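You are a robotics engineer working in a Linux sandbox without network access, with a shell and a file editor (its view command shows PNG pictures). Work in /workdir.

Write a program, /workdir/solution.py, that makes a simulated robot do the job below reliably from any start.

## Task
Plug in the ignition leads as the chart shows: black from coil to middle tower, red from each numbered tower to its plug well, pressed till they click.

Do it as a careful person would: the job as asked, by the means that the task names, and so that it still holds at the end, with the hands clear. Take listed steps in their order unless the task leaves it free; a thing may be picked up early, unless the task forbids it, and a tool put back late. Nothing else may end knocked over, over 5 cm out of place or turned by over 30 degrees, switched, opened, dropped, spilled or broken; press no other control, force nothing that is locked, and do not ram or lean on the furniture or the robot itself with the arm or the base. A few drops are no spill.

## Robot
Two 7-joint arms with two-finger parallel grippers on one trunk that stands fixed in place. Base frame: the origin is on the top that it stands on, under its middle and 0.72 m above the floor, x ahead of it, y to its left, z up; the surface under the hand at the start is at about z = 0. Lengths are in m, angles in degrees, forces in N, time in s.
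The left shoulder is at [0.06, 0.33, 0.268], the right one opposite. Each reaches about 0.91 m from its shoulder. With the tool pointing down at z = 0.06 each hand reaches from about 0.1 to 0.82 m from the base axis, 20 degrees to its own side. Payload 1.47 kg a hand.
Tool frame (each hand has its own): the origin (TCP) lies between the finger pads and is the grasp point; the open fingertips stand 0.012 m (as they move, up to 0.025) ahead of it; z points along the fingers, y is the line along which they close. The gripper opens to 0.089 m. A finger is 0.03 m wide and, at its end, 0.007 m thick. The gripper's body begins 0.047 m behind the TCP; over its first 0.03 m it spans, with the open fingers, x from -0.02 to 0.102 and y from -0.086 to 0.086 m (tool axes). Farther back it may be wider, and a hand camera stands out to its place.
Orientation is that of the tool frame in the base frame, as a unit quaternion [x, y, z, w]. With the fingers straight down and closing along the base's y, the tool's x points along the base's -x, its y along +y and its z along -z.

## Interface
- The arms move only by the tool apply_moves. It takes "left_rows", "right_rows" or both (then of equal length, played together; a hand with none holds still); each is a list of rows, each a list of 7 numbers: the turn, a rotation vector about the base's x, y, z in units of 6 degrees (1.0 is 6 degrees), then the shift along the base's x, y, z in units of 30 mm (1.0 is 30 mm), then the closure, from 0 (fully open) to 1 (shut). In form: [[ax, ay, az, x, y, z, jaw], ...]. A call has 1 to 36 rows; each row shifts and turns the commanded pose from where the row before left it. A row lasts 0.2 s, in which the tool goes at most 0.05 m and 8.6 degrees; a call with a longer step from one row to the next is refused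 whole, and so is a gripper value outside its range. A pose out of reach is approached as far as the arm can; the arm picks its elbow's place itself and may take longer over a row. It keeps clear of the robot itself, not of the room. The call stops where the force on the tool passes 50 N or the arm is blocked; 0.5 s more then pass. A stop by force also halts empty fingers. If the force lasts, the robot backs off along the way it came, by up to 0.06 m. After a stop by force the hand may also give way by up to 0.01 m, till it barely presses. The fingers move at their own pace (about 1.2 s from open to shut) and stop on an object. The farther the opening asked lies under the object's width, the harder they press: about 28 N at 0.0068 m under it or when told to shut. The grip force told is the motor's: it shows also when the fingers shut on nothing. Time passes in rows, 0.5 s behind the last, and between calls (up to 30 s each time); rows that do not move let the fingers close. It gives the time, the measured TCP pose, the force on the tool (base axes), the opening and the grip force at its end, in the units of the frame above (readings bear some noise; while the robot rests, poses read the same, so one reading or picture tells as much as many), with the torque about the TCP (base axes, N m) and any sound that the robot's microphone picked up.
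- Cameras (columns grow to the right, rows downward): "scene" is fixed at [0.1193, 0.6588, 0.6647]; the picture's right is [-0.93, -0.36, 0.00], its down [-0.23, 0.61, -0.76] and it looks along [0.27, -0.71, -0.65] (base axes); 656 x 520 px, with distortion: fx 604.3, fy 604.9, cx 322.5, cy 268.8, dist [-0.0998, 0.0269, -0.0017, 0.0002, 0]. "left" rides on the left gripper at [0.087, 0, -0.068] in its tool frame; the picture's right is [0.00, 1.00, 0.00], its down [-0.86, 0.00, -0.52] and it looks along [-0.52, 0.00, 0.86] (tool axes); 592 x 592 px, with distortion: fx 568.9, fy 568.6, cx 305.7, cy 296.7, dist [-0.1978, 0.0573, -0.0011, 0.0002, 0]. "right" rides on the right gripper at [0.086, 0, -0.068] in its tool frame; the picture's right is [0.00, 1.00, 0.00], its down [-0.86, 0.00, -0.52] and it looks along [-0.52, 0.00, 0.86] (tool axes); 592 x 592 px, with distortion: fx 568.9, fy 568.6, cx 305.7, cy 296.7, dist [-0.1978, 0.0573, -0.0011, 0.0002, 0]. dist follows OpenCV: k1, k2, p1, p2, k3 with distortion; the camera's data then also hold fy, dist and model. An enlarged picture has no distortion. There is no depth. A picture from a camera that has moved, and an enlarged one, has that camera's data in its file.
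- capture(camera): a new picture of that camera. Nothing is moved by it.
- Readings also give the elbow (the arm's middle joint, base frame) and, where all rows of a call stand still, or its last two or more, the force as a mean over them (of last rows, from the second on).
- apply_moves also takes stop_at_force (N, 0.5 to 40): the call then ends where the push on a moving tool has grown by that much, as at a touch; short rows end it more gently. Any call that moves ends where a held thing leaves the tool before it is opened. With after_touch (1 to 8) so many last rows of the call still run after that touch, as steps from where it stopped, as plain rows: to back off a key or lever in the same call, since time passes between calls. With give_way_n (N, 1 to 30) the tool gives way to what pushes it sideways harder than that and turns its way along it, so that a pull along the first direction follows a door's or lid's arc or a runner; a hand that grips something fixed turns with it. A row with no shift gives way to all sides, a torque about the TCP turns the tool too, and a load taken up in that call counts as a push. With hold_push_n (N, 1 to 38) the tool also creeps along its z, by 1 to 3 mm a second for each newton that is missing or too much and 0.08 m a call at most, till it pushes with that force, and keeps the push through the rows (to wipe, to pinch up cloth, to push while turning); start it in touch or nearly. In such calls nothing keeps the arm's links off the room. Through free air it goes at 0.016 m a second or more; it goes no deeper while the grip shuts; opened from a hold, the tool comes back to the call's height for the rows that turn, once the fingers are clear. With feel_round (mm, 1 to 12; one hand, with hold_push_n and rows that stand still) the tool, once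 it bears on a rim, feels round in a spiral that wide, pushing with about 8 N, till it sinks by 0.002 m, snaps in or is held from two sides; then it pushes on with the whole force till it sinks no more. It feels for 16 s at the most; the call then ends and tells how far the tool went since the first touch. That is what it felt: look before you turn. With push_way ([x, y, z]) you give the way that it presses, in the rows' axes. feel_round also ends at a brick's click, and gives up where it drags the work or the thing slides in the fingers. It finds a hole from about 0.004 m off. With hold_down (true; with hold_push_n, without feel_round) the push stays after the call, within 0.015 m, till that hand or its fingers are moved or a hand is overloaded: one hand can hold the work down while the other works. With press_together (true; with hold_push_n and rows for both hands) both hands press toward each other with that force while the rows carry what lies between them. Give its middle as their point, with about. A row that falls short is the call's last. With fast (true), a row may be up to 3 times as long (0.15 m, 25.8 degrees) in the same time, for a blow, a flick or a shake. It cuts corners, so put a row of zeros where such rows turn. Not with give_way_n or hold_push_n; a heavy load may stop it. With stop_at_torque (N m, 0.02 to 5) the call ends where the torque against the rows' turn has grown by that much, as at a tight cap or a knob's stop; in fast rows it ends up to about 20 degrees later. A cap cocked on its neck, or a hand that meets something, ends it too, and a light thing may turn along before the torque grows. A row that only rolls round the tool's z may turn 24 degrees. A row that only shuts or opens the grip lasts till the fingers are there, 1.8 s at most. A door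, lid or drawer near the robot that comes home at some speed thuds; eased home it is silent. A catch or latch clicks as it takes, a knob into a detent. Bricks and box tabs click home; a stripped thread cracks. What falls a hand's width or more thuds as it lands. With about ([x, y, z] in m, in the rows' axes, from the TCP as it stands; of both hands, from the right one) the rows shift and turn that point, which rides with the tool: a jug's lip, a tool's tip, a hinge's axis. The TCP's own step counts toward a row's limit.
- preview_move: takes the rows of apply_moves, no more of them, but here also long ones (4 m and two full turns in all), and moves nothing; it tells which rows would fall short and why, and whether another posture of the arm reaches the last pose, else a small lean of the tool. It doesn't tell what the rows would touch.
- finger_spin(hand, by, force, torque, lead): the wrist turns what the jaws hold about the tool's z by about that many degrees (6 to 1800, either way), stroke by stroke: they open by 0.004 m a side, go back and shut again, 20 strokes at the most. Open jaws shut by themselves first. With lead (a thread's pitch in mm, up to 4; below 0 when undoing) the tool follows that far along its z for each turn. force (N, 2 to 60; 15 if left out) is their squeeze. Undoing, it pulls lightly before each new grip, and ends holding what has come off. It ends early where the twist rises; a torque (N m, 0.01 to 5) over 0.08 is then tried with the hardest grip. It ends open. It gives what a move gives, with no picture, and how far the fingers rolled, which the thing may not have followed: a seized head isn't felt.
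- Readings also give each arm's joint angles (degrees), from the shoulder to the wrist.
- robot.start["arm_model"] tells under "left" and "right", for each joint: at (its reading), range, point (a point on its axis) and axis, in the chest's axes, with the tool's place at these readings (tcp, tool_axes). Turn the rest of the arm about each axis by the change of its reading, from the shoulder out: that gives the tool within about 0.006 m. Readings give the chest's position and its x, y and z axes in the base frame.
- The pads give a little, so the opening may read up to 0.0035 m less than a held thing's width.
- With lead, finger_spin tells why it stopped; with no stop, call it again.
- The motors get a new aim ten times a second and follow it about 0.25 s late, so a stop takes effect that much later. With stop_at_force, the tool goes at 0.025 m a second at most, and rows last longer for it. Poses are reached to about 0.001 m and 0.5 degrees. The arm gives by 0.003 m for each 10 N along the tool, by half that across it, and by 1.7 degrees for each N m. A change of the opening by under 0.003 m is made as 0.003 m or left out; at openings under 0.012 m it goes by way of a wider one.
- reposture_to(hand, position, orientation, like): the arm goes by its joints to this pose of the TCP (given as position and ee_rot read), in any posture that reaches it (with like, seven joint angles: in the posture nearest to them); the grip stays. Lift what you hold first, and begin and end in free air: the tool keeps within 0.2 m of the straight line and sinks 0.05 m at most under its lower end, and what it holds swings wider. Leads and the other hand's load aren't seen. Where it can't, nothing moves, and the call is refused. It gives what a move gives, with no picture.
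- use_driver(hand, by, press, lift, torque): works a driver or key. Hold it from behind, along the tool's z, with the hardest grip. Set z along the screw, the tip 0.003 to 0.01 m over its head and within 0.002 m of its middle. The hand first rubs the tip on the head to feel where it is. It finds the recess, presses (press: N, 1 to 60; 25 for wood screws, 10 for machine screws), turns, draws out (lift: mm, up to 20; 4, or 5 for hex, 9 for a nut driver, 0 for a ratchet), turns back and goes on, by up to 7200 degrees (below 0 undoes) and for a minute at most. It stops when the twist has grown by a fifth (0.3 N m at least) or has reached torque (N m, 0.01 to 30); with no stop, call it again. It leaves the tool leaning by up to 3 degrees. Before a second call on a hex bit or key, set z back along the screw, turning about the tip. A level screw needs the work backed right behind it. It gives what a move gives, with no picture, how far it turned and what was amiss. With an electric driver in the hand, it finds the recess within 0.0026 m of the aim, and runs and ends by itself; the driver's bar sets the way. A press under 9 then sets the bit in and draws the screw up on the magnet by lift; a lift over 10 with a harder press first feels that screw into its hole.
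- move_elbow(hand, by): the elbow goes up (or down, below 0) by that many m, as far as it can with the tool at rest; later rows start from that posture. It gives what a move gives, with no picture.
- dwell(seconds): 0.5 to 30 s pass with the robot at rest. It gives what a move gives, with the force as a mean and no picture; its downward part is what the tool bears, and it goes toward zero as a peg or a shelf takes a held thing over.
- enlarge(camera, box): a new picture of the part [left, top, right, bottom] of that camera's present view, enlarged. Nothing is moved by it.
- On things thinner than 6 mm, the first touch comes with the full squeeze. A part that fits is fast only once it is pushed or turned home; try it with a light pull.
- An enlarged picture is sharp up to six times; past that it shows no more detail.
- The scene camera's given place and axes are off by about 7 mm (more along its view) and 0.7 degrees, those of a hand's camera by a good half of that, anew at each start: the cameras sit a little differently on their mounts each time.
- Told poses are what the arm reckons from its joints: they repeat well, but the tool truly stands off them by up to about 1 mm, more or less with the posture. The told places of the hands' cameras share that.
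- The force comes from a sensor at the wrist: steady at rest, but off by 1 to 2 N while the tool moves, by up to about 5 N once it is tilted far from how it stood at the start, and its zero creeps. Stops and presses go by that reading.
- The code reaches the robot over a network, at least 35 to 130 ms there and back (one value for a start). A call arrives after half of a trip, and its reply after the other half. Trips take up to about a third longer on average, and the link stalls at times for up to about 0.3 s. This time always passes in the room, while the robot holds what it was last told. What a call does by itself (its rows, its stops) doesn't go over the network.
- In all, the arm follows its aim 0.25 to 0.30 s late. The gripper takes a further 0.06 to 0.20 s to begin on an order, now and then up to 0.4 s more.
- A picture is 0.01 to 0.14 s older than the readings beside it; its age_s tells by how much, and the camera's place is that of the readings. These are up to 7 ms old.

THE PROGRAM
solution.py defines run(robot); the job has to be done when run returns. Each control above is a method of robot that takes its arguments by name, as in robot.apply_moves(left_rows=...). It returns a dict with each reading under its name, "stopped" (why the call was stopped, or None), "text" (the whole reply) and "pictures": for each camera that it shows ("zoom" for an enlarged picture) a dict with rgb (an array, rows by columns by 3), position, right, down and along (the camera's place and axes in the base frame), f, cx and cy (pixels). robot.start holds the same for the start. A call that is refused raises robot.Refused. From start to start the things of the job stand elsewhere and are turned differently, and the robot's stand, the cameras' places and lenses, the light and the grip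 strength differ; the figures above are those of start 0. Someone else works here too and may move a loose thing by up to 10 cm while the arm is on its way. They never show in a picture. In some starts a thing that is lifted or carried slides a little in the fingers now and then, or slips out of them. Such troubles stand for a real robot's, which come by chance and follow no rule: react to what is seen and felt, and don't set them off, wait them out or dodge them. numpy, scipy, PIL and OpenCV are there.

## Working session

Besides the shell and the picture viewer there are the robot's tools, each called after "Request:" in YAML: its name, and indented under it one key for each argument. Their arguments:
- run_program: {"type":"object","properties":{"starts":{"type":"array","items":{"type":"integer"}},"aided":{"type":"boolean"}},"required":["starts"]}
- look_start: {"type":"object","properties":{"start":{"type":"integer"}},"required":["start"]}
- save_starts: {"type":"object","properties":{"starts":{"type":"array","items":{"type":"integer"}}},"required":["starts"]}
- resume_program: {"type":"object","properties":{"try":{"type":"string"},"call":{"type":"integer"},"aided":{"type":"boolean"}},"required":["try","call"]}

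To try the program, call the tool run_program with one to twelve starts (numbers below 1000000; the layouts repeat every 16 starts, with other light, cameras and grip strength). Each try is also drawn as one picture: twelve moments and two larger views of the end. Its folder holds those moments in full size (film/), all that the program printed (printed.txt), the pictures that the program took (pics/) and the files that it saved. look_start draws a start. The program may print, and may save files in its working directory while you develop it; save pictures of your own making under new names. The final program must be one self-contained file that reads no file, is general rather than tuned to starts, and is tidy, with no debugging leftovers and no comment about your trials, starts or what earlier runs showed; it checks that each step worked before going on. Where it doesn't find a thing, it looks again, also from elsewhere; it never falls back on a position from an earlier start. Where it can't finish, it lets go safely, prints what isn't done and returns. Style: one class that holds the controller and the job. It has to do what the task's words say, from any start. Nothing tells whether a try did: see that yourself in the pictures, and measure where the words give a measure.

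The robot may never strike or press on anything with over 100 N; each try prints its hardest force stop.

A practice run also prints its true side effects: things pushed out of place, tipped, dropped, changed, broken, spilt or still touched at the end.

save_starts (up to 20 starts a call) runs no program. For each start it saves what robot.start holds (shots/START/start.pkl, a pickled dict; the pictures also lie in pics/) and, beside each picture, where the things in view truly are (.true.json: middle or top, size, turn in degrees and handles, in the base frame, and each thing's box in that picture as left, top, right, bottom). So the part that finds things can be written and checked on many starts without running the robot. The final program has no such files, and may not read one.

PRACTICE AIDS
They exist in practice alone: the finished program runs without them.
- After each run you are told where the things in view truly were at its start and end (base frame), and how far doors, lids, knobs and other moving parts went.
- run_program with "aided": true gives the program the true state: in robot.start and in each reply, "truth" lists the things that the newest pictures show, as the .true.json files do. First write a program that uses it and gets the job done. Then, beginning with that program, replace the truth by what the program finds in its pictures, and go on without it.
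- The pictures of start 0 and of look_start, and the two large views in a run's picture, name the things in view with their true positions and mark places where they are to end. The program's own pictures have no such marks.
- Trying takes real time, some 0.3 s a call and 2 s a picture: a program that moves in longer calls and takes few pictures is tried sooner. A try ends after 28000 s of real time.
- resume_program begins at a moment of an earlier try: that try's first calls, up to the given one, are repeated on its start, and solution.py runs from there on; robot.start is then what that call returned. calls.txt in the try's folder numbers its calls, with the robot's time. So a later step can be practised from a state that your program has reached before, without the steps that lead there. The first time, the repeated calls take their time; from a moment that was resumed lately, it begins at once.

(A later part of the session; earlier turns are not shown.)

```bash
cd /workdir && cat src/00_head.py src/10_motion.py src/20_camera.py
```

```text
"""Plug in the ignition leads: black from the coil to the middle tower, red from each tower to its well.

One hand lifts a lead by a boot and holds it up, the other takes the boot that hangs free, and each
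then presses its boot into its socket. The hands lean by 45 degrees against the boots, so that a
boot taken off the table can stand upright without a change of grip.

A boot's place is the middle of its shoulder (the face that seats on a socket), and its axis points
to its tip. The rig's frame has x from the coil to the wells and y toward the chart.
"""
from functools import partial
from types import SimpleNamespace as Record

import cv2
import numpy as np
from scipy.optimize import least_squares
from scipy.spatial.transform import Rotation

HANDS = ("left", "right")
OTHER = {"left": "right", "right": "left"}
SIDE = {"left": 1, "right": -1}
UP = np.array([0.0, 0.0, 1.0])

# The hand, in its tool frame.
FULL_OPENING = 0.0888
CAMERA_PLACE = np.array([0.0865, 0.0, -0.0677])
CAMERA_LOOK = np.array([-0.517, 0.0, 0.856])
HAND_BALLS = np.array([  # x, y, z, radius; the fingers come first
    [0, 0.016, 0.004, 0.012], [0, -0.016, 0.004, 0.012],
    [0, 0.03, -0.025, 0.016], [0, -0.03, -0.025, 0.016],
    [0, 0.052, -0.047, 0.013], [0, -0.052, -0.047, 0.013],
    [0, 0.025, -0.07, 0.03], [0, -0.025, -0.07, 0.03],
    [0, 0.02, -0.105, 0.035], [0, -0.02, -0.105, 0.035],
    [-0.04, 0, -0.098, 0.024], [0.093, 0, -0.083, 0.021], [0.06, 0, -0.108, 0.012],
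    [0, 0, -0.14, 0.05], [0, 0, -0.195, 0.052], [0, 0, -0.25, 0.06]])
FINGER_CORNERS = np.array([  # y counts from the pad
    [x, y, z] for x in (-0.015, 0.015)
    for y, z in ((0, 0.025), (0.008, 0.025), (0.015, 0.011), (0.035, -0.022), (0, -0.022))])
GRIP = Record(place=np.array([0.007, 0.0, 0.0354]), axis=np.array([1.0, 0.0, 1.0]) / np.sqrt(2))
GRIP_BACK = 0.0235  # from the shoulder to the middle of the grip
GRIP_SIDE = np.array([1.0, 0.0, -1.0]) / np.sqrt(2)  # from a held boot toward the hand

# The boots.
BODY_RADIUS = 0.0085
CONE_PROFILE = ((-0.0285, 0.0063), (-0.033, 0.005), (-0.039, 0.0035))
KINDS = {  # a lead that is held by one boot, tilted by showing_tilt, lets the other hang lower by its sag
    "black": Record(body="dark", tip="brass", tip_length=0.013, tip_radius=0.004,
                    lead_length=0.305, showing_tilt=45, sag=0.07),
    "short": Record(body="red", tip="brass", tip_length=0.013, tip_radius=0.004,
                    lead_length=0.395, showing_tilt=25, sag=0.17),
    "long": Record(body="red", tip="dark", tip_length=0.030, tip_radius=0.0058,
                   lead_length=0.395, showing_tilt=25, sag=0.17)}
CONTRAST = np.array([[0.25, 0.25, 0.25], [1, -1, 0], [0, 1.5, -1.5]], np.float32).T
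LEAST_SCORE = 0.52

# The sockets' mouths in the rig's frame, the headings of the fingers that keep the hand clear of
# the boots that are in before, and the headings along which an empty hand can watch.
SOCKETS = {
    "coil": Record(place=(-0.160, 0.0, 0.093), kind="black", headings=(30, 10, 60), watch=(120, 100, 135)),
    "middle tower": Record(place=(-0.062, 0.0, 0.091), kind="black", headings=(150, 170, 110), watch=(60, 75, 45)),
    "tower 1": Record(place=(-0.062, -0.030, 0.087), kind="short", headings=(60, 90, 40), watch=(150, 135, 160)),
    "tower 2": Record(place=(-0.036, 0.015, 0.087), kind="short", headings=(130, 120), watch=(198, 190, 184)),
    "tower 3": Record(place=(-0.088, 0.015, 0.087), kind="short", headings=(65,), watch=(192, 185, 115)),
    "well 1": Record(place=(0.055, 0.0, 0.0605), kind="long", headings=(100, 80), watch=(35, 20, 50)),
    "well 2": Record(place=(0.105, 0.0, 0.0605), kind="long", headings=(100, 75), watch=(35, 20, 50)),
    "well 3": Record(place=(0.155, 0.0, 0.0605), kind="long", headings=(130, 155, 90), watch=(35, 20, 50))}
LEADS = ({"left": "coil", "right": "middle tower"}, {"left": "tower 3", "right": "well 3"},
         {"left": "tower 2", "right": "well 2"}, {"left": "tower 1", "right": "well 1"})
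WAITING = ((35, 15), (30, 48), (50, 32))  # from the waiting left hand: the right socket's bearing; its own heading
HOVER = 0.011
ROLLS = [(roll, 0, 0) for roll in (0, 30, -30, 60, -60)]
EASED_OPENING = 0.0215
STRICTLY, LOOSELY, FREELY = (0, 1), (14, 3), (28, 5)  # play in degrees, least number of stops
ANY_WAY = -np.inf
MOST_SETBACKS = 8
RIG_VIEWS = ((0, 0.3, -110, -25), (-0.05, 0.22, -175, -20), (-0.09, 0.2, -65, 15))  # along, distance, heading, lean
LOOKOUTS = ((0.29, 0.17, 0.5), (0.23, 0.24, 0.4), (0.27, 0.12, 0.4), (0.38, 0.26, 0.5))  # x, y, camera height
LOOSE_VIEWS = ((0.2, 0.06, -10, 0), (0.12, 0.1, -50, 10), (0.16, 0, -110, -20), (0, 0.18, -90, 0),
               (-0.15, 0.1, -70, 10))  # from the plugged end: toward the hand's side, to the front; heading, lean
RIG_BASE = ((0, 0, 0), (0.2, 0.055, 0.012))

GRID_STEP = 0.003
TABLE_GRID = np.stack(np.meshgrid(np.arange(0, 0.75, GRID_STEP), np.arange(-0.54, 0.54, GRID_STEP), 0), -1)[:, :, 0]


def unit(v):
    v = np.asarray(v, float)
    return v / np.maximum(np.linalg.norm(v, axis=-1, keepdims=True), 1e-12)


def turn(axis, degrees):
    return Rotation.from_rotvec(unit(axis) * degrees, degrees=True).as_matrix()


def turn_between(start, end):
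    """The rotation vector, in degrees and base axes, that takes one orientation to another."""
    return Rotation.from_matrix(end @ np.swapaxes(start, -1, -2)).as_rotvec(degrees=True)


def pose_between(start, end, share):
    spin = Rotation.from_rotvec(share * turn_between(start[1], end[1]), degrees=True)
    return start[0] + share * (end[0] - start[0]), spin.as_matrix() @ start[1]


def frame_of(axis, side):
    across = unit(np.cross(side, axis))
    return np.column_stack([axis, across, np.cross(axis, across)])


def heading_of(v):
    return np.degrees(np.arctan2(v[1], v[0]))


def leaning(heading, lean):
    """Tool axes with the fingers swung up from straight down toward a heading, the camera behind."""
    return turn(UP, heading) @ turn((0, 1, 0), -lean) @ np.diag([-1.0, 1.0, -1.0])


def box_distance(points, middle, half):
    out = np.abs(points - middle) - half
    return np.linalg.norm(np.maximum(out, 0), axis=-1) + np.minimum(out.max(-1), 0)


def rig_parts_distance(local):
    """How far points in the rig's frame are from the plug cover, the coil and the distributor."""
    gaps = [box_distance(local, (0.105, 0, 0), (0.083, 0.038, 0.06))]
    for x, radius, top in ((-0.16, 0.028, 0.075), (-0.16, 0.01, 0.092), (-0.062, 0.045, 0.086)):
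        gaps.append(np.maximum(np.hypot(local[..., 0] - x, local[..., 1]) - radius, local[..., 2] - top))
    return np.min(gaps, 0)


def cable_balls(first, second, kind, radius):
    """Balls along the bow that a lead makes between its two boots."""
    share = np.linspace(0, 1, 30)[:, None]
    for reach in np.arange(0.02, 0.4, 0.01):
        points = ((1 - share) ** 2 * ((1 + 2 * share) * first.place - 3 * share * reach * first.axis)
                  + share ** 2 * ((3 - 2 * share) * second.place - 3 * (1 - share) * reach * second.axis))
        if np.linalg.norm(np.diff(points, axis=0), axis=1).sum() > KINDS[kind].lead_length:
            break
    return np.c_[points, np.full(len(points), radius)]


def cheapest(options):
    return min(filter(None, options), key=lambda option: option.cost, default=None)


def ramp(x, low, high):
    return np.clip((x - low) / (high - low), 0, 1)


def read_pixels(image, pixels):
    """The image at any array of pixel positions; zero outside it."""
    count = pixels.size // 2
    rows = np.resize(np.clip(pixels, -9, 9999).astype(np.float32), (count // 512 + 1, 512, 2))
    values = cv2.remap(image, rows, None, cv2.INTER_LINEAR).reshape(-1, *image.shape[2:])
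    return values[:count].reshape(pixels.shape[:-1] + image.shape[2:])


class LeadFitter:
    """The controller and the job. A step that fails raises RuntimeError, and the job takes stock."""

    def __init__(self, robot):
        self.robot = robot
        self.reading = robot.start
        self.random = np.random.default_rng(0)
        self.arms = {hand: self.read_arm(hand) for hand in HANDS}
        self.jaw = {hand: 0.0 for hand in HANDS}
        self.held = {hand: None for hand in HANDS}
        self.refused = {hand: np.zeros((0, 7)) for hand in HANDS}
        self.mount = {hand: np.zeros(6) for hand in HANDS}
        self.table_colour = {}
        self.rig = None
        self.first_rig = None
        self.rig_is_sure = False
        self.nudges = 0
        self.setbacks = 0
        self.dead_ends = 0
        self.misses = 0
        self.waiting = WAITING[0]
        self.heading = {}
        self.plugged = set()
        self.hanging = np.zeros((0, 4))
        self.handover = None
        self.tried = []

    # ------------------------------------------------------------------ straight moves

    def pose(self, hand):
        return (np.array(self.reading[hand + "_position"]),
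                Rotation.from_quat(self.reading[hand + "_ee_rot"]).as_matrix())

    def joints(self, hand):
        return np.radians(self.reading[hand + "_joint angles"])

    def force(self, hand):
        return np.array(self.reading[hand + "_wrist_force"])

    def shift(self, hand, by, spin=(0, 0, 0), pace=0.03, **options):
        """Shift and turn the commanded pose, by at most `pace` metres a row."""
        by, spin = np.asarray(by, float), np.asarray(spin, float)
        count = int(np.clip(np.ceil(max(np.linalg.norm(by) / pace, np.linalg.norm(spin) / 7)), 1, 36))
        row = [*(spin / count / 6).tolist(), *(by / count / 0.03).tolist(), self.jaw[hand]]
        self.reading = self.robot.apply_moves(**{hand + "_rows": [row] * count}, **options)
        return not self.reading["stopped"]

    def go_straight(self, hand, place, axes, **options):
        """Move in a line; tells whether the hand got there."""
        now, now_axes = self.pose(hand)
        self.shift(hand, place - now, turn_between(now_axes, axes), **options)
        return self.is_at(hand, place, axes)

    def is_at(self, hand, place, axes, within=0.003):
        now, now_axes = self.pose(hand)
        return (np.linalg.norm(place - now) < within
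                and np.linalg.norm(turn_between(now_axes, axes)) < 700 * within)

    def set_opening(self, hand, opening):
        jaw = float(1 - opening / FULL_OPENING)
        if jaw != self.jaw[hand]:
            self.jaw[hand] = jaw
            self.shift(hand, (0, 0, 0))

    # ------------------------------------------------------------------ the arms and the room

    def read_arm(self, hand):
        start = self.robot.start
        model, chest = start["arm_model"][hand], np.array(start["chest axes"])
        points = np.array(model["point"] + [model["tcp"]]) @ chest + start["chest position"]
        axes = unit(np.array(model["axis"]) @ chest)
        low, high = np.radians(np.clip(model["range"], -175, 175)).T
        return Record(zero=np.radians(model["at"]), low=low, high=high, points=points, axes=axes,
                      cross=np.array([np.cross(np.eye(3), axis) for axis in axes]),
                      tool=Rotation.from_matrix((np.array(model["tool_axes"]) @ chest).T).as_matrix())

    def forward(self, hand, postures):
        """For many postures: the TCP, the tool's axes, and each joint's point and axis."""
        arm = self.arms[hand]
        angles = (np.atleast_2d(postures) - arm.zero)[:, :, None, None]
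        turns = np.eye(3) + np.sin(angles) * arm.cross + (1 - np.cos(angles)) * (arm.cross @ arm.cross)
        frame = np.tile(np.eye(3), (len(angles), 1, 1))
        point = np.tile(arm.points[0], (len(angles), 1))
        points, axes = [], []
        for joint in range(7):
            points.append(point)
            axes.append(frame @ arm.axes[joint])
            frame = frame @ turns[:, joint]
            point = point + frame @ (arm.points[joint + 1] - arm.points[joint])
        return point, frame @ arm.tool, np.stack(points, 1), np.stack(axes, 1)

    def solve(self, hand, place, axes, seeds):
        """The postures that the seeds lead to at a pose, and how far each is from being singular."""
        arm, postures = self.arms[hand], seeds
        for _ in range(22):
            tcp, tool, points, joint_axes = self.forward(hand, postures)
            miss = np.hstack([place - tcp, 0.3 * np.radians(turn_between(tool, axes))])
            effect = np.concatenate([np.cross(joint_axes, tcp[:, None] - points), 0.3 * joint_axes], 2)
            normal = effect.transpose(0, 2, 1) @ effect
            step = (effect @ np.linalg.solve(normal + 1e-4 * np.eye(6), miss[..., None]))[..., 0]
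            step /= np.maximum(1, np.abs(step).max(1, keepdims=True) / 0.6)
            postures = np.clip(postures + step, arm.low + 0.08, arm.high - 0.08)
        there = np.linalg.norm(miss, axis=1) < 1e-3
        return postures[there], np.sqrt(np.abs(np.linalg.eigvalsh(normal[there])[:, 0]))

    def balls(self, hand, postures):
        """Balls that cover the hand, the forearm and the upper arm: their middles and radii."""
        tcp, tool, points, axes = self.forward(hand, postures)
        shoulder, elbow, wrist = points[:, 1], points[:, 3], points[:, 5]
        crook = wrist + axes[:, 4] * ((elbow - wrist) * axes[:, 4]).sum(1, keepdims=True)
        links = [wrist + share * (crook - wrist) for share in (0, 0.25, 0.5, 0.75)]
        links += [elbow, (elbow + shoulder) / 2]
        on_hand = tcp[:, None] + HAND_BALLS[:, :3] @ tool.transpose(0, 2, 1)
        return (np.concatenate([on_hand, np.stack(links, 1)], 1),
                np.r_[HAND_BALLS[:, 3], 0.075, 0.06, 0.06, 0.075, 0.09, 0.075])

    def room_distance(self, points):
        """How far points are from the table, the robot's mast, the rig, what stands beside it, the chart
        and the wall."""
        gaps = [points[..., 2],
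                box_distance(points, (-0.05, 0, 0), (0.11, 0.05, 0.13)),
                box_distance(points, (-0.1, 0, 0.5), (0.1, 0.03, 0.5))]
        if self.rig:
            local = (points - self.rig.place) @ self.rig.axes
            gaps += [box_distance(local, *RIG_BASE), rig_parts_distance(local)]
            first = self.first_rig or self.rig
            aside, behind, height = np.moveaxis((points - first.place) @ first.axes - (0, 0.045, 0), -1, 0)
            gaps += [np.maximum(0.44 - np.abs(aside), height - 0.08),
                     np.maximum(0.47 * height - 0.883 * behind, height - 0.27), 0.22 - behind]
        return np.min(gaps, 0)

    def clearance(self, hand, postures, things, margin=0.0):
        """Each posture's least gap to the robot itself and, beyond a margin, to the room and to
        `things` (balls)."""
        middles, radii = self.balls(hand, postures)
        gaps = [self.room_distance(middles) - radii - margin]
        for side in HANDS:
            offset = middles[:, :-4] - self.arms[side].points[0]
            offset[..., 2] = np.maximum(offset[..., 2], 0)
            gaps.append(np.linalg.norm(offset, axis=-1) - 0.064 - radii[:-4])
< truncated lines 298-300 >
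...uare = ((middles ** 2).sum(-1)[..., None] - 2 * middles @ things[:, :3].T
                      + (things[:, :3] ** 2).sum(-1))
            gaps.append((np.sqrt(np.abs(square)) - things[:, 3]).min(-1) - radii - margin)
        return np.hstack(gaps).min(1)

    def other_arm(self, hand):
        middles, radii = self.balls(OTHER[hand], self.joints(OTHER[hand]))
        return np.c_[middles[0], radii + 0.005]

    # ------------------------------------------------------------------ planned moves

    @staticmethod
    def stop(place, axes, things=(), margin=None, play=0.0):
        """A pose on a route, and what to keep off on the way there. With a `margin` the way may be any
        that keeps so far off; without, it is a line. The tool may stand about `play` degrees otherwise."""
        return Record(place=np.asarray(place, float), axes=axes, things=things, margin=margin, play=play)

    def postures_at(self, hand, stop, near):
        """Different postures that reach a stop clear of everything, and their discomfort."""
        arm = self.arms[hand]
        low = np.maximum(arm.low, np.radians([-90, -70, -120, 20, -175, -95, -175]))
        high = np.minimum(arm.high, np.radians([130, 70, 120, 175, 175, 130, 175]))
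        seeds = np.vstack([near, self.random.uniform(low, high, (300, 7))])
        swings = Rotation.from_rotvec(self.random.normal(0, stop.play, (len(seeds), 3)), degrees=True)
        postures, ease = self.solve(hand, stop.place, swings.as_matrix() @ stop.axes, seeds)
        if not len(postures):
            return postures, ease
        gap = self.clearance(hand, postures, stop.things)
        room = np.minimum(postures - arm.low, arm.high - postures)
        _, tool, points, _ = self.forward(hand, postures)
        elbow, swing = points[:, 3, 2], np.linalg.norm(turn_between(stop.axes, tool), axis=1)
        cost = (1.5 * ramp(room, 0.4, 0.08).sum(1) ** 2 + 2 * ramp(elbow, 0.52, 0.25)
                + ramp(ease, 0.08, 0.02) + 0.5 * ramp(gap, 0.03, 0) + (swing / 30) ** 2
                + ramp(np.abs(postures[:, [0, 2]]), 1.7, 3).sum(1) + 2 * ramp(postures[:, 3], 2.6, 3.1) ** 2
                + 5 * ramp(np.abs(postures[:, None] - self.refused[hand]).max(-1), 0.6, 0.2).sum(1))
        chosen = []
        for index in np.argsort(cost):
            if gap[index] > 0 and (np.abs(postures[chosen] - postures[index]).max(1) > 0.15).all():
                chosen.append(index)
        return postures[chosen[:150]], cost[chosen[:150]]

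    def keeps_line(self, hand, starts, ends):
        """For pairs of postures: whether turning the joints evenly keeps the tool near its line."""
        (first, first_axes), (last, last_axes) = self.forward(hand, starts)[:2], self.forward(hand, ends)[:2]
        good = np.abs(starts[:, None, :4] - ends[:, :4]).max(-1) < 1.2
        for share in (0.5, 0.25, 0.75):
            a, b = np.nonzero(good)
            if len(a):
                tcp, tool = self.forward(hand, starts[a] + share * (ends[b] - starts[a]))[:2]
                off = tcp - first[a] - share * (last[b] - first[a])
                swing = turn_between(first_axes[a], tool) - share * turn_between(first_axes[a], last_axes[b])
                good[a, b] = ((np.linalg.norm(off, axis=1) < 0.02 + 0.2 * np.linalg.norm(last[b] - first[a], axis=1))
                              & (np.linalg.norm(swing, axis=1) < 18))
        return good

    def leg_is_clear(self, hand, start, end, stop):
        """Whether turning the joints evenly keeps the arm clear, by a margin that grows from both ends."""
        if stop.margin == ANY_WAY:
            return True
        postures = np.linspace(start, end, 4 + int(np.abs(end - start).max() / 0.08))
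        tcp = self.forward(hand, postures)[0]
        from_ends = np.linalg.norm(tcp - tcp[[0, -1], None], axis=-1, keepdims=True).min(0)
        gap = self.clearance(hand, postures, stop.things, np.minimum(0.25 * from_ends, stop.margin or 0))
        return gap.min() >= min(0.0, gap[0] - 0.003)

    def plan(self, hand, stops, ahead=()):
        """The easiest chain of postures through the stops that leaves a way on through the stops
        `ahead`, and its cost, or None."""
        count, stops = len(stops), [*stops, *ahead]
        layers, costs = [self.joints(hand)[None]], []
        weight = np.array([1, 1, 0.8, 0.8, 0.5, 0.6, 0.4])
        for stop in stops:
            postures, discomfort = self.postures_at(hand, stop, layers[-1])
            if not len(postures):
                return None
            travel = np.linalg.norm((layers[-1][:, None] - postures) * weight, axis=-1)
            effort = 0.5 * travel
            if stop.margin is None:
                effort = np.where(self.keeps_line(hand, layers[-1], postures), travel ** 2, np.inf)
            costs.append(effort + (0.3 if stop.play else 1) * discomfort)
            layers.append(postures)
        checked = set()
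        for _ in range(250):
            total, back = np.zeros(1), []
            for cost in costs:
                back.append((total[:, None] + cost).argmin(0))
                total = (total[:, None] + cost).min(0)
            if not np.isfinite(total.min()):
                return None
            chain = [total.argmin()]
            for best in reversed(back):
                chain.insert(0, best[chain[0]])
            for leg, (a, b) in enumerate(zip(chain, chain[1:])):
                if (leg, a, b) not in checked:
                    if not self.leg_is_clear(hand, layers[leg][a], layers[leg + 1][b], stops[leg]):
                        costs[leg][a, b] = np.inf
                        costs[leg][:, b] += 0.05
                        break
                    checked.add((leg, a, b))
            else:
                postures = [layer[index] for layer, index in zip(layers[1:], chain[1:])]
                return Record(legs=list(zip(stops[:count], postures)), cost=total.min())
        return None

    def go_by_joints(self, hand, posture):
        """Turn the joints evenly to a posture; tells whether the arm took it."""
        start = self.joints(hand)
        count = int(np.ceil(np.abs((posture - start) / [1, 1, 1.2, 1.2, 2, 1.5, 2.8]).max() + 1e-6))
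        for share in np.arange(1, count + 1) / count:
            target = start + share * (posture - start)
            (place,), (axes,) = self.forward(hand, target)[:2]
            try:
                self.reading = self.robot.reposture_to(
                    hand=hand, position=place.tolist(), like=np.degrees(target).tolist(),
                    orientation=Rotation.from_matrix(axes).as_quat().tolist())
            except self.robot.Refused:
                self.refused[hand] = np.vstack([self.refused[hand], posture])
                return False
            self.check_grips()
            if not self.is_at(hand, place, axes, 0.015):
                raise RuntimeError(f"the {hand} arm did not get to its place")
            if np.abs(self.joints(hand) - target).max() > 0.5:
                return False
        return True

    def follow(self, hand, route, plan_afresh):
        """Go by a route, and by a new one whenever the arm does not take a posture as planned; tells
        whether the hand got through."""
        for _ in range(8):
            if not route:
                break
            for stop, posture in route.legs:
                if not self.go_by_joints(hand, posture):
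                    if stop.margin is None:
                        (place,), (axes,) = self.forward(hand, posture)[:2]
                        self.go_straight(hand, place, axes, pace=0.01, stop_at_force=10)
                        self.check_grips()
                    break
            goal = route.legs[-1][0]
            if self.is_at(hand, goal.place, goal.axes, 0.015):
                return True
            route = plan_afresh()
        return False

    def stops_along(self, poses, things, play, count):
        """Stops along the lines from each pose to the next, at least `count` a line. The poses
        themselves are to be met exactly."""
        stops = []
        for start, end in zip(poses, poses[1:]):
            length = max(np.linalg.norm(end[0] - start[0]) / 0.18, np.linalg.norm(turn_between(start[1], end[1])) / 50)
            steps = max(count, int(length) + 1)
            stops += [self.stop(*pose_between(start, end, share), things, play=play * (share < 1))
                      for share in np.arange(1, steps + 1) / steps]
        return stops

    def plan_travel(self, hand, place, axes, then=()):
        """Plan an empty hand's way to a pose, in a posture from which the stops `then` can follow."""
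        things = self.things_near(hand)
        if not self.plan(hand, [self.stop(place, axes, things, ANY_WAY)], then):
            return None
        now, now_axes = self.pose(hand)
        back = self.stop(now - 0.07 * now_axes[:, 2], now_axes, things, play=8)
        for margin in (0.04, 0.01):
            rise = self.stop([*back.place[:2], max(now[2] + 0.05, 0.32)], now_axes, things, margin, 20)
            above = self.stop([*(place - 0.08 * axes[:, 2])[:2], max(place[2] + 0.05, 0.3)], axes, things, margin, 20)
            aside = self.stop((0.33, 0.3 * SIDE[hand], 0.38), leaning(180, 0), things, margin, 20)
            goal = self.stop(place, axes, things, margin)
            for detours in ([[]], [[back], [above], [rise], [back, rise]],
                            [[rise, above], [rise, aside, above], [aside]]):
                routes = [self.plan(hand, [*detour, goal], then) for detour in detours]
                if any(routes):
                    return cheapest(routes)
        return None

    def travel(self, hand, place, axes):
        """Take an empty hand to a pose; tells whether there was a way."""
        plan = partial(self.plan_travel, hand, place, axes)
        return self.is_at(hand, place, axes, 0.015) or self.follow(hand, plan(), plan)

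    def things_near(self, hand):
        """Balls that cover the other arm and the leads that are off the table."""
        things = [self.other_arm(hand)]
        if self.held[OTHER[hand]]:
            things.append(self.hanging)
        for lead in LEADS:
            ends = [Record(place=self.socket(name), axis=-UP) for name in lead.values() if name in self.plugged]
            if len(ends) == 1 and self.held[OTHER[hand]]:
                ends.append(self.held_boot(OTHER[hand]))
            if len(ends) == 2:
                things.append(cable_balls(*ends, SOCKETS[lead[hand]].kind, 0.01))
        return np.vstack(things)

    def park(self, hand):
        if not self.travel(hand, np.array([0.3, 0.45 * SIDE[hand], 0.3]), leaning(-110 * SIDE[hand], 10)):
            raise RuntimeError(f"the {hand} arm has no way aside")

    # ------------------------------------------------------------------ pictures

    def view_of(self, hand, picture):
        """A picture with its camera's data, and the part of it that the fingers leave free."""
        axes = np.array([picture["right"], picture["down"], picture["along"]]).T
        view = Record(hand=hand, colour=np.log(picture["rgb"].astype(np.float32) + 6),
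                      place=np.array(picture["position"]), axes=Rotation.from_matrix(axes).as_matrix(),
                      focal=np.array([picture["f"], picture.get("fy", picture["f"])]),
                      centre=np.array([picture["cx"], picture["cy"]]),
                      lens=picture.get("dist", np.zeros(5)), layers=None, tip_weight=0.35)
        view.free = np.ones(view.colour.shape[:2], np.float32)
        for side in (1, -1):
            self.mask_finger(view, hand, side)
        return view

    def mask_finger(self, view, hand, side):
        place, axes = self.pose(hand)
        corners = (FINGER_CORNERS + [0, self.reading[hand + "_width"] / 2, 0]) * [1, side, 1]
        outline = cv2.convexHull(self.project(view, place + corners @ axes.T).astype(np.int32))
        cv2.fillConvexPoly(view.free, outline, 0)

    def look(self, hand, box=None):
        if box is None:
            return self.view_of(hand, self.robot.capture(camera=hand)["pictures"][hand])
        return self.view_of(hand, self.robot.enlarge(camera=hand, box=box)["pictures"]["zoom"])

    def camera(self, view, mounts=None):
        """Where the camera truly was: as told, but for the way it sits on its mount."""
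        mount = (mounts or self.mount)[view.hand]
        return view.place + view.axes @ mount[:3], view.axes @ Rotation.from_rotvec(mount[3:]).as_matrix()

    def project(self, view, points, mounts=None):
        place, axes = self.camera(view, mounts)
        local = (points - place) @ axes
        depth = np.maximum(local[..., 2], 1e-3)
        x, y = local[..., 0] / depth, local[..., 1] / depth
        k1, k2, p1, p2 = view.lens[:4]
        square = np.minimum(x * x + y * y, 1)
        scale = 1 + k1 * square + k2 * square ** 2 + np.clip(2 * (p1 * y + p2 * x), -0.1, 0.1)
        return np.stack([x * scale + p2 * square, y * scale + p1 * square], -1) * view.focal + view.centre

    def sample(self, view, layer, points):
        return read_pixels(layer, self.project(view, points))

    def layers(self, view):
        """How red, brass, dark and blue each pixel is, judged against the table's colour."""
        if view.layers is None:
            colour = cv2.GaussianBlur(view.colour, (0, 0), 0.7)
            red, green, blue = np.moveaxis(colour - self.table_colour[view.hand], -1, 0)
            redness, warmth = red - green, green - blue
            shade = colour[..., 1] - cv2.blur(cv2.dilate(colour[..., 1], np.ones((41, 41))), (81, 81))
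            plain = ramp(redness, 0.45, 0.2)
            view.layers = {
                "red": ramp(redness, 0.25, 0.6),
                "brass": ramp(warmth, 0.1, 0.3) * ramp(redness - warmth, 0.2, 0),
                "dark": ramp(shade + 2 * np.minimum(warmth, 0), -0.35, -0.75) * ramp(warmth, 0.25, 0.05) * plain,
                "blue": ramp(redness + warmth, -0.35, -0.65)}
        return view.layers

    def table_map(self, views, name, height):
        """A layer of the views, drawn on the table's grid as if it all lay at one height."""
        maps = [self.sample(view, self.layers(view)[name] * view.free, TABLE_GRID + height * UP) for view in views]
        return np.max([np.zeros(TABLE_GRID.shape[:2], np.float32), *maps], 0)

    @staticmethod
    def looking_at(target, distance, heading, lean):
        axes = leaning(heading, lean)
        return target - axes @ (CAMERA_PLACE + distance * CAMERA_LOOK), axes

    def look_at(self, hand, target, distance, heading, lean):
        """An empty hand's view of a point from about that side, or None if there is no way there."""
        for swing, scale, dip in ((0, 1, 0), (-20, 1, -10), (20, 1.2, -10), (0, 0.8, 10), (-40, 1.1, -20)):
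            if self.travel(hand, *self.looking_at(target, scale * distance, heading + swing * SIDE[hand], lean + dip)):
                return self.look(hand)
        return None
```

```bash
cd /workdir && cat src/30_rig.py src/40_boots.py
```

```text
    # ------------------------------------------------------------------ the rig and the chart

    def socket(self, name, rig=None):
        rig = rig or self.rig
        return rig.place + rig.axes @ SOCKETS[name].place

    def spot_rig(self, views):
        """The rig's rough pose, from its blue base around the coil, the cap and the cover, or None."""
        blue = self.table_map(views, "blue", 0.012)
        reach = np.arange(-75, 76) * GRID_STEP
        around = np.stack(np.meshgrid(reach, reach, 0), -1)[:, :, 0]
        best, rig = 0.008 / GRID_STEP ** 2, None
        for heading in range(-150, -29, 2):
            local = around @ turn(UP, heading)
            pattern = np.where(box_distance(local, *RIG_BASE) < 0, 1.0, -1.0) - 2 * (rig_parts_distance(local) < 0)
            fit = cv2.filter2D(blue, -1, pattern, borderType=cv2.BORDER_CONSTANT)
            if fit.max() > best:
                best = fit.max()
                rig = Record(place=TABLE_GRID[np.unravel_index(fit.argmax(), fit.shape)], axes=turn(UP, heading))
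        return rig

    def find_mouth(self, view, guess, within, least=1.0):
        """The middle of the rings that make a socket's mouth, level with `guess`, or None if it is hidden."""
        step, ring, slack = 0.0003, 28, int(within / 0.0003)
        reach = np.arange(-ring - slack, ring + slack + 1) * step
        patch = guess + np.stack([*np.meshgrid(reach, reach), np.zeros((len(reach),) * 2)], -1)
        if self.sample(view, view.free, patch[slack:-slack:4, slack:-slack:4]).min() < 1:
            return None
        grey = cv2.GaussianBlur(self.sample(view, view.colour, patch).mean(-1), (0, 0), 1)
        slopes = [cv2.Sobel(grey, -1, *order) for order in ((1, 0), (0, 1))]
        strength = np.hypot(*slopes) + 0.3
        x, y = np.meshgrid(*[np.arange(-ring, ring + 1) * step] * 2)
        distance, score = np.hypot(x, y) + 1e-9, 0
        for radius in np.arange(0.0036, 0.0072, 0.0004):
            band = np.exp(-0.5 * ((distance - radius) / step) ** 2)
            score += sum(cv2.filter2D(slope / strength, -1, band / band.sum() * way / distance)
                         for slope, way in zip(slopes, (x, y))) ** 2
        score = cv2.resize(score[ring:-ring, ring:-ring], None, fx=5, fy=5, interpolation=cv2.INTER_CUBIC)
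        row, column = (np.array(np.unravel_index(score.argmax(), score.shape)) - 2) / 5 - slack
        if score.max() < least or max(abs(row), abs(column)) > slack - 0.5:
            return None
        return guess + np.array([column, row, 0]) * step

    def fit_rig(self, views, rig, calibrate, level):
        """The rig's pose by its sockets, or None. With `calibrate`, the cameras' mounts are fitted too.
        With `level`, the rig is taken to stand flat on the table."""
        def unpack(values):
            mounts = dict(zip(HANDS, values[6:].reshape(2, 6))) if calibrate else self.mount
            tilt = Rotation.from_rotvec([*values[4:6], 0]).as_matrix()
            return Record(place=values[1:4], axes=tilt @ turn(UP, np.degrees(values[0]))), mounts

        def misses(values):
            pose, mounts = unpack(values)
            return np.array([(self.project(view, self.socket(name, pose), mounts) - pixel)
                             * np.linalg.norm(self.socket(name, rig) - view.place) / view.focal
                             for view, name, pixel in mouths])

        def residuals(values):
            firmness = np.repeat([20 if level else 0.02, 0.15, 0.1, 0.15, 0.1], 3)
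            return 1000 * np.r_[misses(values).ravel(), values[3:] * firmness]

        values = np.r_[np.radians(heading_of(rig.axes[:, 0])), rig.place[:2], 0, 0, 0,
                       self.mount["left"], self.mount["right"]]
        for within in (0.014, 0.007, 0.004):
            mouths = [(view, name, self.find_mouth(view, self.socket(name, rig), within, 0.25))
                      for view in views for name in SOCKETS if name not in self.plugged]
            mouths = [(view, name, self.project(view, point)) for view, name, point in mouths if point is not None]
            if len(mouths) < 2:
                return None
            for loss in ("soft_l1", "cauchy"):
                values = least_squares(residuals, values, loss=loss, x_scale=0.001).x
            rig, self.mount = unpack(values)
        agreeing = np.linalg.norm(misses(values), axis=1) < 0.002
        return rig if agreeing.sum() >= max(2, 0.7 * len(mouths)) else None

    # ------------------------------------------------------------------ seeing boots

    @staticmethod
    def outline(kind):
        """Points on a boot's outline: along and across its axis; how far they bulge toward a camera
        behind and ahead of them; their outward normal; and whether they belong to the tip."""
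        length, radius = KINDS[kind].tip_length, KINDS[kind].tip_radius
        half = [(along, BODY_RADIUS, 0, 0, 0, 1, 0) for along in (-0.003, -0.009, -0.015, -0.021)]
        half += [(along, across, 0, 0, -0.2, 1, 0) for along, across in CONE_PROFILE]
        half += [(0, 0.007, 0.0048, -0.0048, 1, 0, 0),
                 (0, 0.002, 0.0083, 0.9 * radius, 1, 0, 0)]
        half += [(share * length, radius, (1 - share) * 0.007, 0, 0, 1, 1) for share in (0.25, 0.5, 0.75)]
        half += [(length, 0.001, radius - 0.0017, 0.0017 - radius, 1, 0, 1)]
        return np.vstack([half, np.multiply(half, [1, -1, 1, 1, 1, -1, 1])]).T

    def on_boots(self, view, places, axes, along, across, behind=0, ahead=0):
        """The pixels of points on boots, each boot taken as a flat cut-out that faces the camera."""
        sight = self.camera(view)[0] - places
        level = (sight * axes).sum(-1, keepdims=True)
        sideways = np.cross(axes, sight)
        bulge = np.where(along > level, behind, ahead)
        along = along + bulge * (along - level) / (np.linalg.norm(sideways, axis=-1, keepdims=True) + 1e-9 - bulge)
        return self.project(view, places[:, None] + along[..., None] * axes[:, None]
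                            + across[:, None] * unit(sideways)[:, None])

    def colour_match(self, view, kind, places, axes):
        """How well boots at these poses have the right colours at their body and their tip."""
        shape, layers = KINDS[kind], self.layers(view)
        along = np.r_[-0.006, -0.006, -0.012, -0.018, -0.018, 0.6 * shape.tip_length]
        across = np.array([0.0045, -0.0045, 0, 0.0045, -0.0045, 0])
        pixels = self.on_boots(view, places, axes, along, across, behind=0.004)
        body = read_pixels(layers[shape.body], pixels[:, :-1]).mean(1)
        return body ** 2 * read_pixels(layers[shape.tip] * view.free, pixels[:, -1])

    def edge_match(self, view, kind, places, axes, margin):
        """How well the outlines of boots at these poses lie within `margin` of fitting edges (0 to 1)."""
        shape, layers = KINDS[kind], self.layers(view)
        along, across, behind, ahead, out_along, out_across, on_tip = self.outline(kind)
        margin = max(margin, 1.2 * np.linalg.norm(places[0] - view.place) / view.focal[0])
        deep, inside, outside = [
            self.on_boots(view, places, axes, along + step * out_along, across + step * out_across, behind, ahead)
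            for step in (-max(margin, 0.002), -margin, margin)]
        step = read_pixels(view.colour, inside) - read_pixels(view.colour, outside)
        contrast = np.linalg.norm(step @ CONTRAST, axis=-1)
        colour = np.where(on_tip, read_pixels(layers[shape.tip], deep), read_pixels(layers[shape.body], deep))
        free = read_pixels(view.free, outside)
        score = free * colour * contrast / (contrast + 0.25) + (1 - free) * 0.3
        return score[:, on_tip == 0].mean(1) ** (1 - view.tip_weight) * score[:, on_tip == 1].mean(1) ** view.tip_weight

    def fit_boot(self, views, boot, deep, shifts, swings):
        """The pose near `boot` that suits the views best. It may be off by about `shifts` (along its
        axis, across, and toward `deep`) and `swings` (degrees; across, and toward `deep`)."""
        across = unit(np.cross(deep, boot.axis))
        frame = np.array([boot.axis, across, np.cross(boot.axis, across)])

        def poses(trials):
            return (boot.place + trials[:, :3] * shifts @ np.array([boot.axis, across, unit(deep)]),
                    unit(boot.axis + trials[:, 3:] * np.radians(swings) @ frame[1:]))

        mean, spread = np.zeros(5), np.eye(5)
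        for margin in np.geomspace(0.0025, 0.0002, 16):
            trials = self.random.multivariate_normal(mean, spread, 200)
            score = np.mean([self.edge_match(view, boot.kind, *poses(trials), margin) for view in views], 0)
            best = trials[np.argsort(0.002 * (trials ** 2).sum(1) - score)[:25]]
            spread = 0.25 * spread + 0.75 * (best - mean).T @ (best - mean) / len(best)
            mean = best.mean(0)
        places, axes = poses(mean[None])
        score = min(self.edge_match(view, boot.kind, places, axes, 0.0015)[0] for view in views)
        return Record(kind=boot.kind, place=places[0], axis=axes[0], score=score)

    def spot_boots(self, view, kind, places, axes):
        """Rough poses of the boots that a view shows, out of all these places and directions."""
        tips = cv2.dilate(self.layers(view)[KINDS[kind].tip], np.ones((25, 25)))
        bodies = cv2.dilate(self.layers(view)[KINDS[kind].body], np.ones((15, 15)))
        places = places[self.sample(view, tips * bodies * view.free, places) > 0.4]
        trials = []
        for axis in axes if len(places) else ():
            likely = places[self.colour_match(view, kind, places, axis[None]) > 0.4]
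            if len(likely):
                scores = self.edge_match(view, kind, likely, axis[None], 0.0025)
                trials += [Record(kind=kind, place=place, axis=axis, score=score)
                           for place, score in zip(likely, scores) if score > 0.4]
        return self.distinct(trials)[:8]

    @staticmethod
    def distinct(boots):
        kept = []
        for boot in sorted(boots, key=lambda boot: -boot.score):
            if all(np.linalg.norm(boot.place - other.place) > 0.013 for other in kept):
                kept.append(boot)
        return kept

    def lying_boots(self, view, kind):
        """The boots of a kind that a view shows on the table."""
        places = TABLE_GRID.reshape(-1, 3) + BODY_RADIUS * UP
        axes = [turn(UP, heading)[:, 0] for heading in range(0, 360, 10)]
        boots = [self.fit_boot([view], boot, view.place - boot.place, (0.002, 0.002, 0.0005), (6, 2))
                 for boot in self.spot_boots(view, kind, places, axes)]
        return self.distinct([boot for boot in boots if boot.score > LEAST_SCORE])

    def laid_flat(self, boot, view):
        """The boot, moved along a view's line of sight till it lies on the table."""
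        sight = boot.place - self.camera(view)[0]
        return Record(kind=boot.kind, place=boot.place + sight * (BODY_RADIUS - boot.place[2]) / sight[2],
                      axis=unit(boot.axis * [1, 1, 0]))

    def boots_around(self, view, kind, place):
        """The boots that a view shows about as far away as `place`, each at the range that its size tells."""
        sight = unit(view.place - place)
        across = unit(np.cross(sight, view.axes[:, 1]))
        along = np.cross(sight, across)
        reach = np.arange(-0.16, 0.16, 0.003)
        places = (place + reach[:, None, None] * across + reach[:, None] * along).reshape(-1, 3)
        axes = [turn(sight, angle) @ along for angle in range(0, 360, 10)]
        boots = self.spot_boots(view, kind, places, axes)
        for _ in range(2):
            boots = [self.fit_boot([view], boot, view.place - boot.place, (0.003, 0.002, 0.04), (6, 25))
                     for boot in boots]
        return self.distinct([boot for boot in boots if boot.score > LEAST_SCORE])
```

```bash
cd /workdir && cat src/60_plug.py src/70_job.py
```

```text
    # ------------------------------------------------------------------ plugging

    def easy_headings(self, hand, name):
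        """The headings that a socket allows, those first that are easy on the arm."""
        costs = {}
        for rank, heading in enumerate(SOCKETS[name].headings):
            seat = self.stop(*self.holding_pose(hand, self.socket(name), heading))
            costs[heading] = 0.3 * rank + min(self.postures_at(hand, seat, self.joints(hand))[1], default=np.inf)
        return sorted(costs, key=costs.get)

    def choose_way(self, hand, lead, *first):
        """Settle on a way to the socket that the arm can follow from its posture, by the poses `first`."""
        waits = WAITING if hand == "left" and lead["right"] not in self.plugged else [self.waiting]
        choices = [(heading, waiting) for heading in self.easy_headings(hand, lead[hand]) for waiting in waits]
        skip = self.dead_ends % len(choices)
        for self.heading[lead[hand]], self.waiting in choices[skip:] + choices[:skip + 1]:
            poses = [self.pose(hand), *first, *self.way_to_socket(hand, lead)]
            if self.plan(hand, self.stops_along(poses, (), *LOOSELY)):
                return

    def over_socket(self, hand, name, back=0.0):
        """The pose that holds a boot upright with its tip just above its socket, or `back` from there."""
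        offset = HOVER * UP - back * turn(UP, self.heading[name])[:, 0]
        place, axes = self.holding_pose(hand, self.socket(name) + self.rig.axes @ offset, self.heading[name])
        return place - KINDS[SOCKETS[name].kind].tip_length * axes @ (self.held[hand] or GRIP).axis, axes

    def way_to_socket(self, hand, lead):
        """A hand's poses from the hand-over to its socket. Boots come in low from the front, under the
        leads that are in. The left hand first waits where its camera sees the right hand's socket."""
        way = [self.over_socket(hand, lead[hand], 0.04), self.over_socket(hand, lead[hand])]
        if hand == "left" and lead["right"] not in self.plugged:
            span, (bearing, heading) = 0.48 * KINDS[SOCKETS[lead[hand]].kind].lead_length, self.waiting
            place = self.socket(lead["right"]) + 0.075 * UP - span * self.rig.axes @ turn(UP, bearing)[:, 0]
            way.insert(0, self.holding_pose(hand, place, heading))
        return way

    def close_look(self, hand, target):
        """An enlarged view of what is around a point, or None if the camera does not face it."""
        place, axes = self.pose(hand)
        local = (target - place) @ axes - CAMERA_PLACE
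        depth, lens = local @ CAMERA_LOOK, self.robot.start["pictures"][hand]
        pixel = (np.array([local[1], local @ np.cross(CAMERA_LOOK, (0, 1, 0))]) * lens["f"] / max(depth, 1e-3)
                 + [lens["cx"], lens["cy"]])
        size = min(lens["rgb"].shape[:2])
        if pixel.min() < 0 or pixel.max() > size:
            return None
        half = min(0.05 * lens["f"] / depth, size / 2 - 1)
        pixel = np.clip(pixel, half, size - 1 - half)
        return self.look(hand, np.r_[pixel - half, pixel + half].astype(int).tolist())

    def see_held(self, hand, own, side):
        """The held boot, by the hand's own view and, for its depth in the fingers, a view from the side."""
        boot = self.held_boot(hand)
        deep = own.place - boot.place
        boot = self.fit_boot([own], boot, deep, (0.004, 0.0015, 0), (4, 0))
        if side:
            place, axes = self.pose(hand)
            self.mask_finger(side, hand, np.sign((side.place - place) @ axes[:, 1]))
            side.tip_weight = 0.8
            seen = self.fit_boot([side], boot, deep, (0.001, 0, 0.005), (0, 3))
            if seen.score > 0.45:
                return self.fit_boot([own, side], seen, deep, (0.001, 0.0005, 0.001), (1, 1))
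        return boot

    def aim(self, hand, name):
        """Set the boot's tip over its socket's mouth, as both cameras see them."""
        mouth = self.socket(name)
        views = [self.close_look(side, mouth + 0.025 * UP) for side in (hand, OTHER[hand])]
        self.note_grip(hand, self.see_held(hand, *views))
        sideways, offsets = [0.1 * np.eye(3)], [0, 0, 0]
        for view in filter(None, views):
            found = self.find_mouth(view, mouth, 0.007)
            if found is not None:
                sideways.append(unit(np.cross(UP, found - view.place)))
                offsets.append(sideways[-1] @ (found - mouth))
        if len(sideways) == 1:
            self.rig_is_sure = False
            raise RuntimeError(f"the {name} is not where it was")
        self.rig.place = self.rig.place + np.linalg.lstsq(np.vstack(sideways), offsets, rcond=None)[0]
        self.go_straight(hand, *self.over_socket(hand, name), pace=0.004)

    def tip_showing(self, hand, name):
        """How much of a boot's tip a hand's camera sees above a socket's mouth; infinite if the tip is
        seen to have slid down beside the socket."""
        shape, mouth = KINDS[SOCKETS[name].kind], self.socket(name)
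        view = self.close_look(hand, mouth)
        toward = unit((view.place - mouth) * [1, 1, 0])

        def length(colour, low, high, half_width):
            heights, across = np.arange(low, high, 0.0002), np.arange(-half_width, half_width + 0.0005, 0.001)
            points = (mouth + shape.tip_radius * toward + heights[:, None, None] * UP
                      + across[:, None] * np.cross(UP, toward))
            return 0.0002 * ((self.sample(view, self.layers(view)[colour], points) > 0.5).sum(1) > 2).sum()

        if length("brass", -0.012, -0.001, 0.008) > 0.005:
            return np.inf
        return length(shape.tip, -0.001, shape.tip_length, 0.002)

    def tip_offset(self, hand, name):
        boot = self.held_boot(hand)
        return boot.place + KINDS[boot.kind].tip_length * boot.axis - self.socket(name)

    def tip_is_in(self, hand, name):
        tip = self.tip_offset(hand, name)
        return tip[2] < -0.002 and np.linalg.norm(tip[:2]) < 0.008

    def enter(self, hand, name):
        """Lower the boot's tip into the mouth, feeling for it if need be."""
        self.shift(hand, -(HOVER + 0.005) * UP, pace=0.002, stop_at_force=8)
        if self.tip_offset(hand, name)[2] > -0.002:
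            self.reading = self.robot.apply_moves(**{hand + "_rows": [[0] * 6 + [1]] * 2}, hold_push_n=10,
                                                  feel_round=min(3.5 + self.misses, 6), push_way=[0, 0, -1])

    def press(self, hand, name, rest, limit):
        """Press with up to `limit` newtons, giving way sideways, and ease off; tells whether it clicked."""
        upright = self.pose(hand)[1]

        def push(by):
            sideways = np.clip(0.00025 * (self.force(hand) - rest), -0.002, 0.002) * [1, 1, 0]
            self.shift(hand, sideways - by * UP, turn_between(self.pose(hand)[1], upright), pace=0.001)
            return (self.force(hand) - rest)[2]

        clicked, force = False, 0.0
        for _ in range(30):
            to_go = self.tip_offset(hand, name)[2] + KINDS[SOCKETS[name].kind].tip_length
            if clicked or force > limit or to_go < -0.004:
                break
            force = push(min(np.clip(to_go - 0.008, 0.003, 0.005), 0.0004 * (limit + 2 - force)))
            clicked = any(sound in str(self.reading.get("heard")) for sound in ("snap", "click"))
        for _ in range(8):
            if force < 5:
                break
            force = push(-min(0.00035 * force, 0.005))
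        return clicked

    def press_home(self, hand, name, rest):
        """Press a boot that stands in its socket till it clicks, taking a fresh, square grip on it
        whenever it stalls; tells whether it is home."""
        if self.press(hand, name, rest, 32):
            return True
        for higher in (0.0, 0.003):
            showing = self.tip_showing(hand, name)
            if showing == np.inf:
                return False
            self.set_opening(hand, EASED_OPENING)
            boot = Record(kind=SOCKETS[name].kind, place=self.socket(name) + showing * UP, axis=-UP)
            place, axes = self.grasp_pose(boot, -self.rig.axes @ turn(UP, self.heading[name])[:, 0], (0, 0, 0))
            self.go_straight(hand, place + higher * UP, axes, pace=0.002, stop_at_force=8)
            self.set_opening(hand, 0)
            self.note_grip(hand, boot)
            self.check_grips([hand])
            if self.press(hand, name, rest, 44):
                return True
        return self.tip_showing(hand, name) < 0.001

    def watch(self, hand, name):
        """Set an empty hand's camera where it sees a socket from the side."""
        for heading in SOCKETS[name].watch:
            for distance, lean in ((0.28, 38), (0.38, 38), (0.46, 38), (0.3, 28), (0.42, 28)):
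                pose = self.looking_at(self.socket(name), distance, heading_of(self.rig.axes[:, 0]) + heading, lean)
                if self.travel(hand, *pose):
                    return

    def bring_to_socket(self, hand, lead):
        name, other = lead[hand], OTHER[hand]
        self.choose_way(hand, lead)
        if self.held[other]:
            self.choose_way(other, lead)
            self.carry_both({side: self.way_to_socket(side, lead) for side in HANDS})
        else:
            self.park(other)
            self.carry(hand, self.over_socket(hand, name, 0.04), [self.over_socket(hand, name)])
        if not self.go_straight(hand, *self.over_socket(hand, name), pace=0.005, stop_at_force=10):
            raise RuntimeError(f"the {hand} hand did not get to the {name}")

    def plug(self, hand, lead):
        name, rest = lead[hand], self.force(hand)
        if not self.tip_is_in(hand, name):
            if not self.is_at(hand, *self.over_socket(hand, name), 0.02):
                self.bring_to_socket(hand, lead)
            if not self.held[OTHER[hand]]:
                self.watch(OTHER[hand], name)
            self.check_grips()
            self.aim(hand, name)
            rest = self.force(hand)
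            self.enter(hand, name)
        if not (self.tip_is_in(hand, name) and self.press_home(hand, name, rest)):
            self.shift(hand, (HOVER - self.tip_offset(hand, name)[2]) * UP, pace=0.002)
            self.misses += 1
            self.rig_is_sure = self.misses % 3 > 0
            raise RuntimeError(f"the boot did not go into the {name}")
        self.plugged.add(name)
        self.misses = 0
        self.let_go(hand)


    # ------------------------------------------------------------------ the job

    def survey(self):
        """Views of the table from above, one from each empty hand; from elsewhere after each setback."""
        x, y, height = LOOKOUTS[self.setbacks % len(LOOKOUTS)]
        views = []
        for hand in HANDS:
            pose = self.looking_at(np.array([x, y * SIDE[hand], 0]), height, 180, -31)
            if self.setbacks and not self.held[OTHER[hand]]:
                self.park(OTHER[hand])
            if not self.held[hand] and self.travel(hand, *pose):
                self.set_opening(hand, FULL_OPENING)
                views.append(self.look(hand))
        return views

    def find_rig(self):
        """Find the rig. While all its sockets are open, they also tell how the cameras sit on the hands."""
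        views = self.survey()
        for view in views:
            colours = view.colour[view.free > 0]
            self.table_colour.setdefault(view.hand, np.median(colours - colours[:, 1:2], axis=0))
        self.rig = self.spot_rig(views) or self.rig
        if not self.rig:
            raise RuntimeError("the rig is not in sight")
        empty = [hand for hand in HANDS if not self.held[hand]]
        for hand in empty:
            if OTHER[hand] in empty:
                self.park(OTHER[hand])
            for along, distance, heading, lean in RIG_VIEWS:
                target = self.rig.place + self.rig.axes @ (along * SIDE[hand], 0, 0.08)
                views.append(self.look_at(hand, target, distance, heading * SIDE[hand], lean))
        views, bare = list(filter(None, views)), len(empty) == 2 and not self.plugged
        rig = self.fit_rig(views, self.rig, calibrate=bare, level=not bare)
        if rig and not self.raised_ends(rig):
            rig = self.fit_rig(views, rig, calibrate=bare, level=True)
        if not rig:
            raise RuntimeError("the rig's sockets are not in sight")
        self.rig, self.rig_is_sure = rig, True
        self.first_rig = self.first_rig or Record(**vars(rig))

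    @staticmethod
    def raised_ends(rig):
        """The hands on whose side the rig's front corner is off the table."""
        return [hand for hand in HANDS if (rig.place + rig.axes @ (-0.2 * SIDE[hand], -0.055, 0))[2] > 0.0033]

    def ease_rig_off(self, hand):
        """Nudge an end of the rig that stands on a lead off it, toward the chart."""
        self.nudges += 1
        front = np.array([-0.16 * SIDE[hand], -0.06, 0.04])
        axes = self.rig.axes @ leaning(90, 30)
        fingertip = axes @ (-0.015, 0, 0.025)
        self.park(OTHER[hand])
        self.set_opening(hand, 0.004)
        if not self.travel(hand, self.rig.place + self.rig.axes @ front - fingertip, axes):
            raise RuntimeError(f"the {hand} hand has no way to the rig's raised end")
        self.rig_is_sure = False
        self.shift(hand, (rig_parts_distance(front) + 0.015 + 0.006 * self.nudges) * self.rig.axes[:, 1],
                   pace=0.003, stop_at_force=35)
        self.shift(hand, 0.02 * UP - 0.04 * self.rig.axes[:, 1], pace=0.012)

    def check_rig(self, views):
        rig = self.spot_rig(views)
        if rig and max(np.linalg.norm(self.socket(name, rig) - self.socket(name)) for name in SOCKETS) > 0.018:
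            self.rig_is_sure = False
            raise RuntimeError("the rig has moved")

    def check_sockets(self):
        """Strike off the sockets that are seen to be open."""
        self.survey()
        for lead in LEADS:
            for hand, name in lead.items():
                view = self.close_look(hand, self.socket(name))
                if view and self.find_mouth(view, self.socket(name), 0.004, 1.5) is not None:
                    self.plugged.discard(name)

    def next_step(self, lead):
        """Do what comes next for a lead, whatever state it is in."""
        to_plug = [hand for hand in ("right", "left") if lead[hand] not in self.plugged]
        empty = [hand for hand in to_plug if not self.held[hand]]
        if not self.rig_is_sure:
            if all(self.held.values()):
                self.hand_back()
            self.find_rig()
        elif len(empty) == 2 and self.raised_ends(self.rig) and self.nudges < 2:
            self.ease_rig_off(self.raised_ends(self.rig)[0])
        elif len(empty) == 2:
            for hand in HANDS:
                self.heading[lead[hand]] = self.easy_headings(hand, lead[hand])[0]
            self.pick_up(lead)
        elif empty and len(to_plug) == 2:
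            self.take_hanging(empty[0], lead)
        elif empty:
            self.take_loose_end(empty[0], lead)
        else:
            self.plug(to_plug[0], lead)

    def attempt(self, step, *arguments):
        try:
            step(*arguments)
        except (RuntimeError, self.robot.Refused) as trouble:
            self.setbacks += 1
            print(f"Setback: {trouble}.")

    def fit_lead(self, lead):
        """Work on a lead till both its boots are home, or else put it down; tells whether they are."""
        self.setbacks, self.dead_ends, self.waiting = 0, 0, WAITING[0]
        while not self.plugged.issuperset(lead.values()) and self.setbacks < MOST_SETBACKS:
            self.attempt(self.next_step, lead)
        self.attempt(self.lay_down, lead)
        for hand in HANDS[::-1]:
            if self.held[hand]:
                self.let_go(hand)
            self.attempt(self.park, hand)
        return self.plugged.issuperset(lead.values())

    def run(self):
        for _ in range(2):
            if all(self.fit_lead(lead) for lead in LEADS):
                self.setbacks = 0
                self.attempt(self.check_sockets)
            if len(self.plugged) == len(SOCKETS):
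                print("All leads are plugged in.")
                return
        print("Not plugged in:", ", ".join(name for name in SOCKETS if name not in self.plugged))


def run(robot):
    LeadFitter(robot).run()
```

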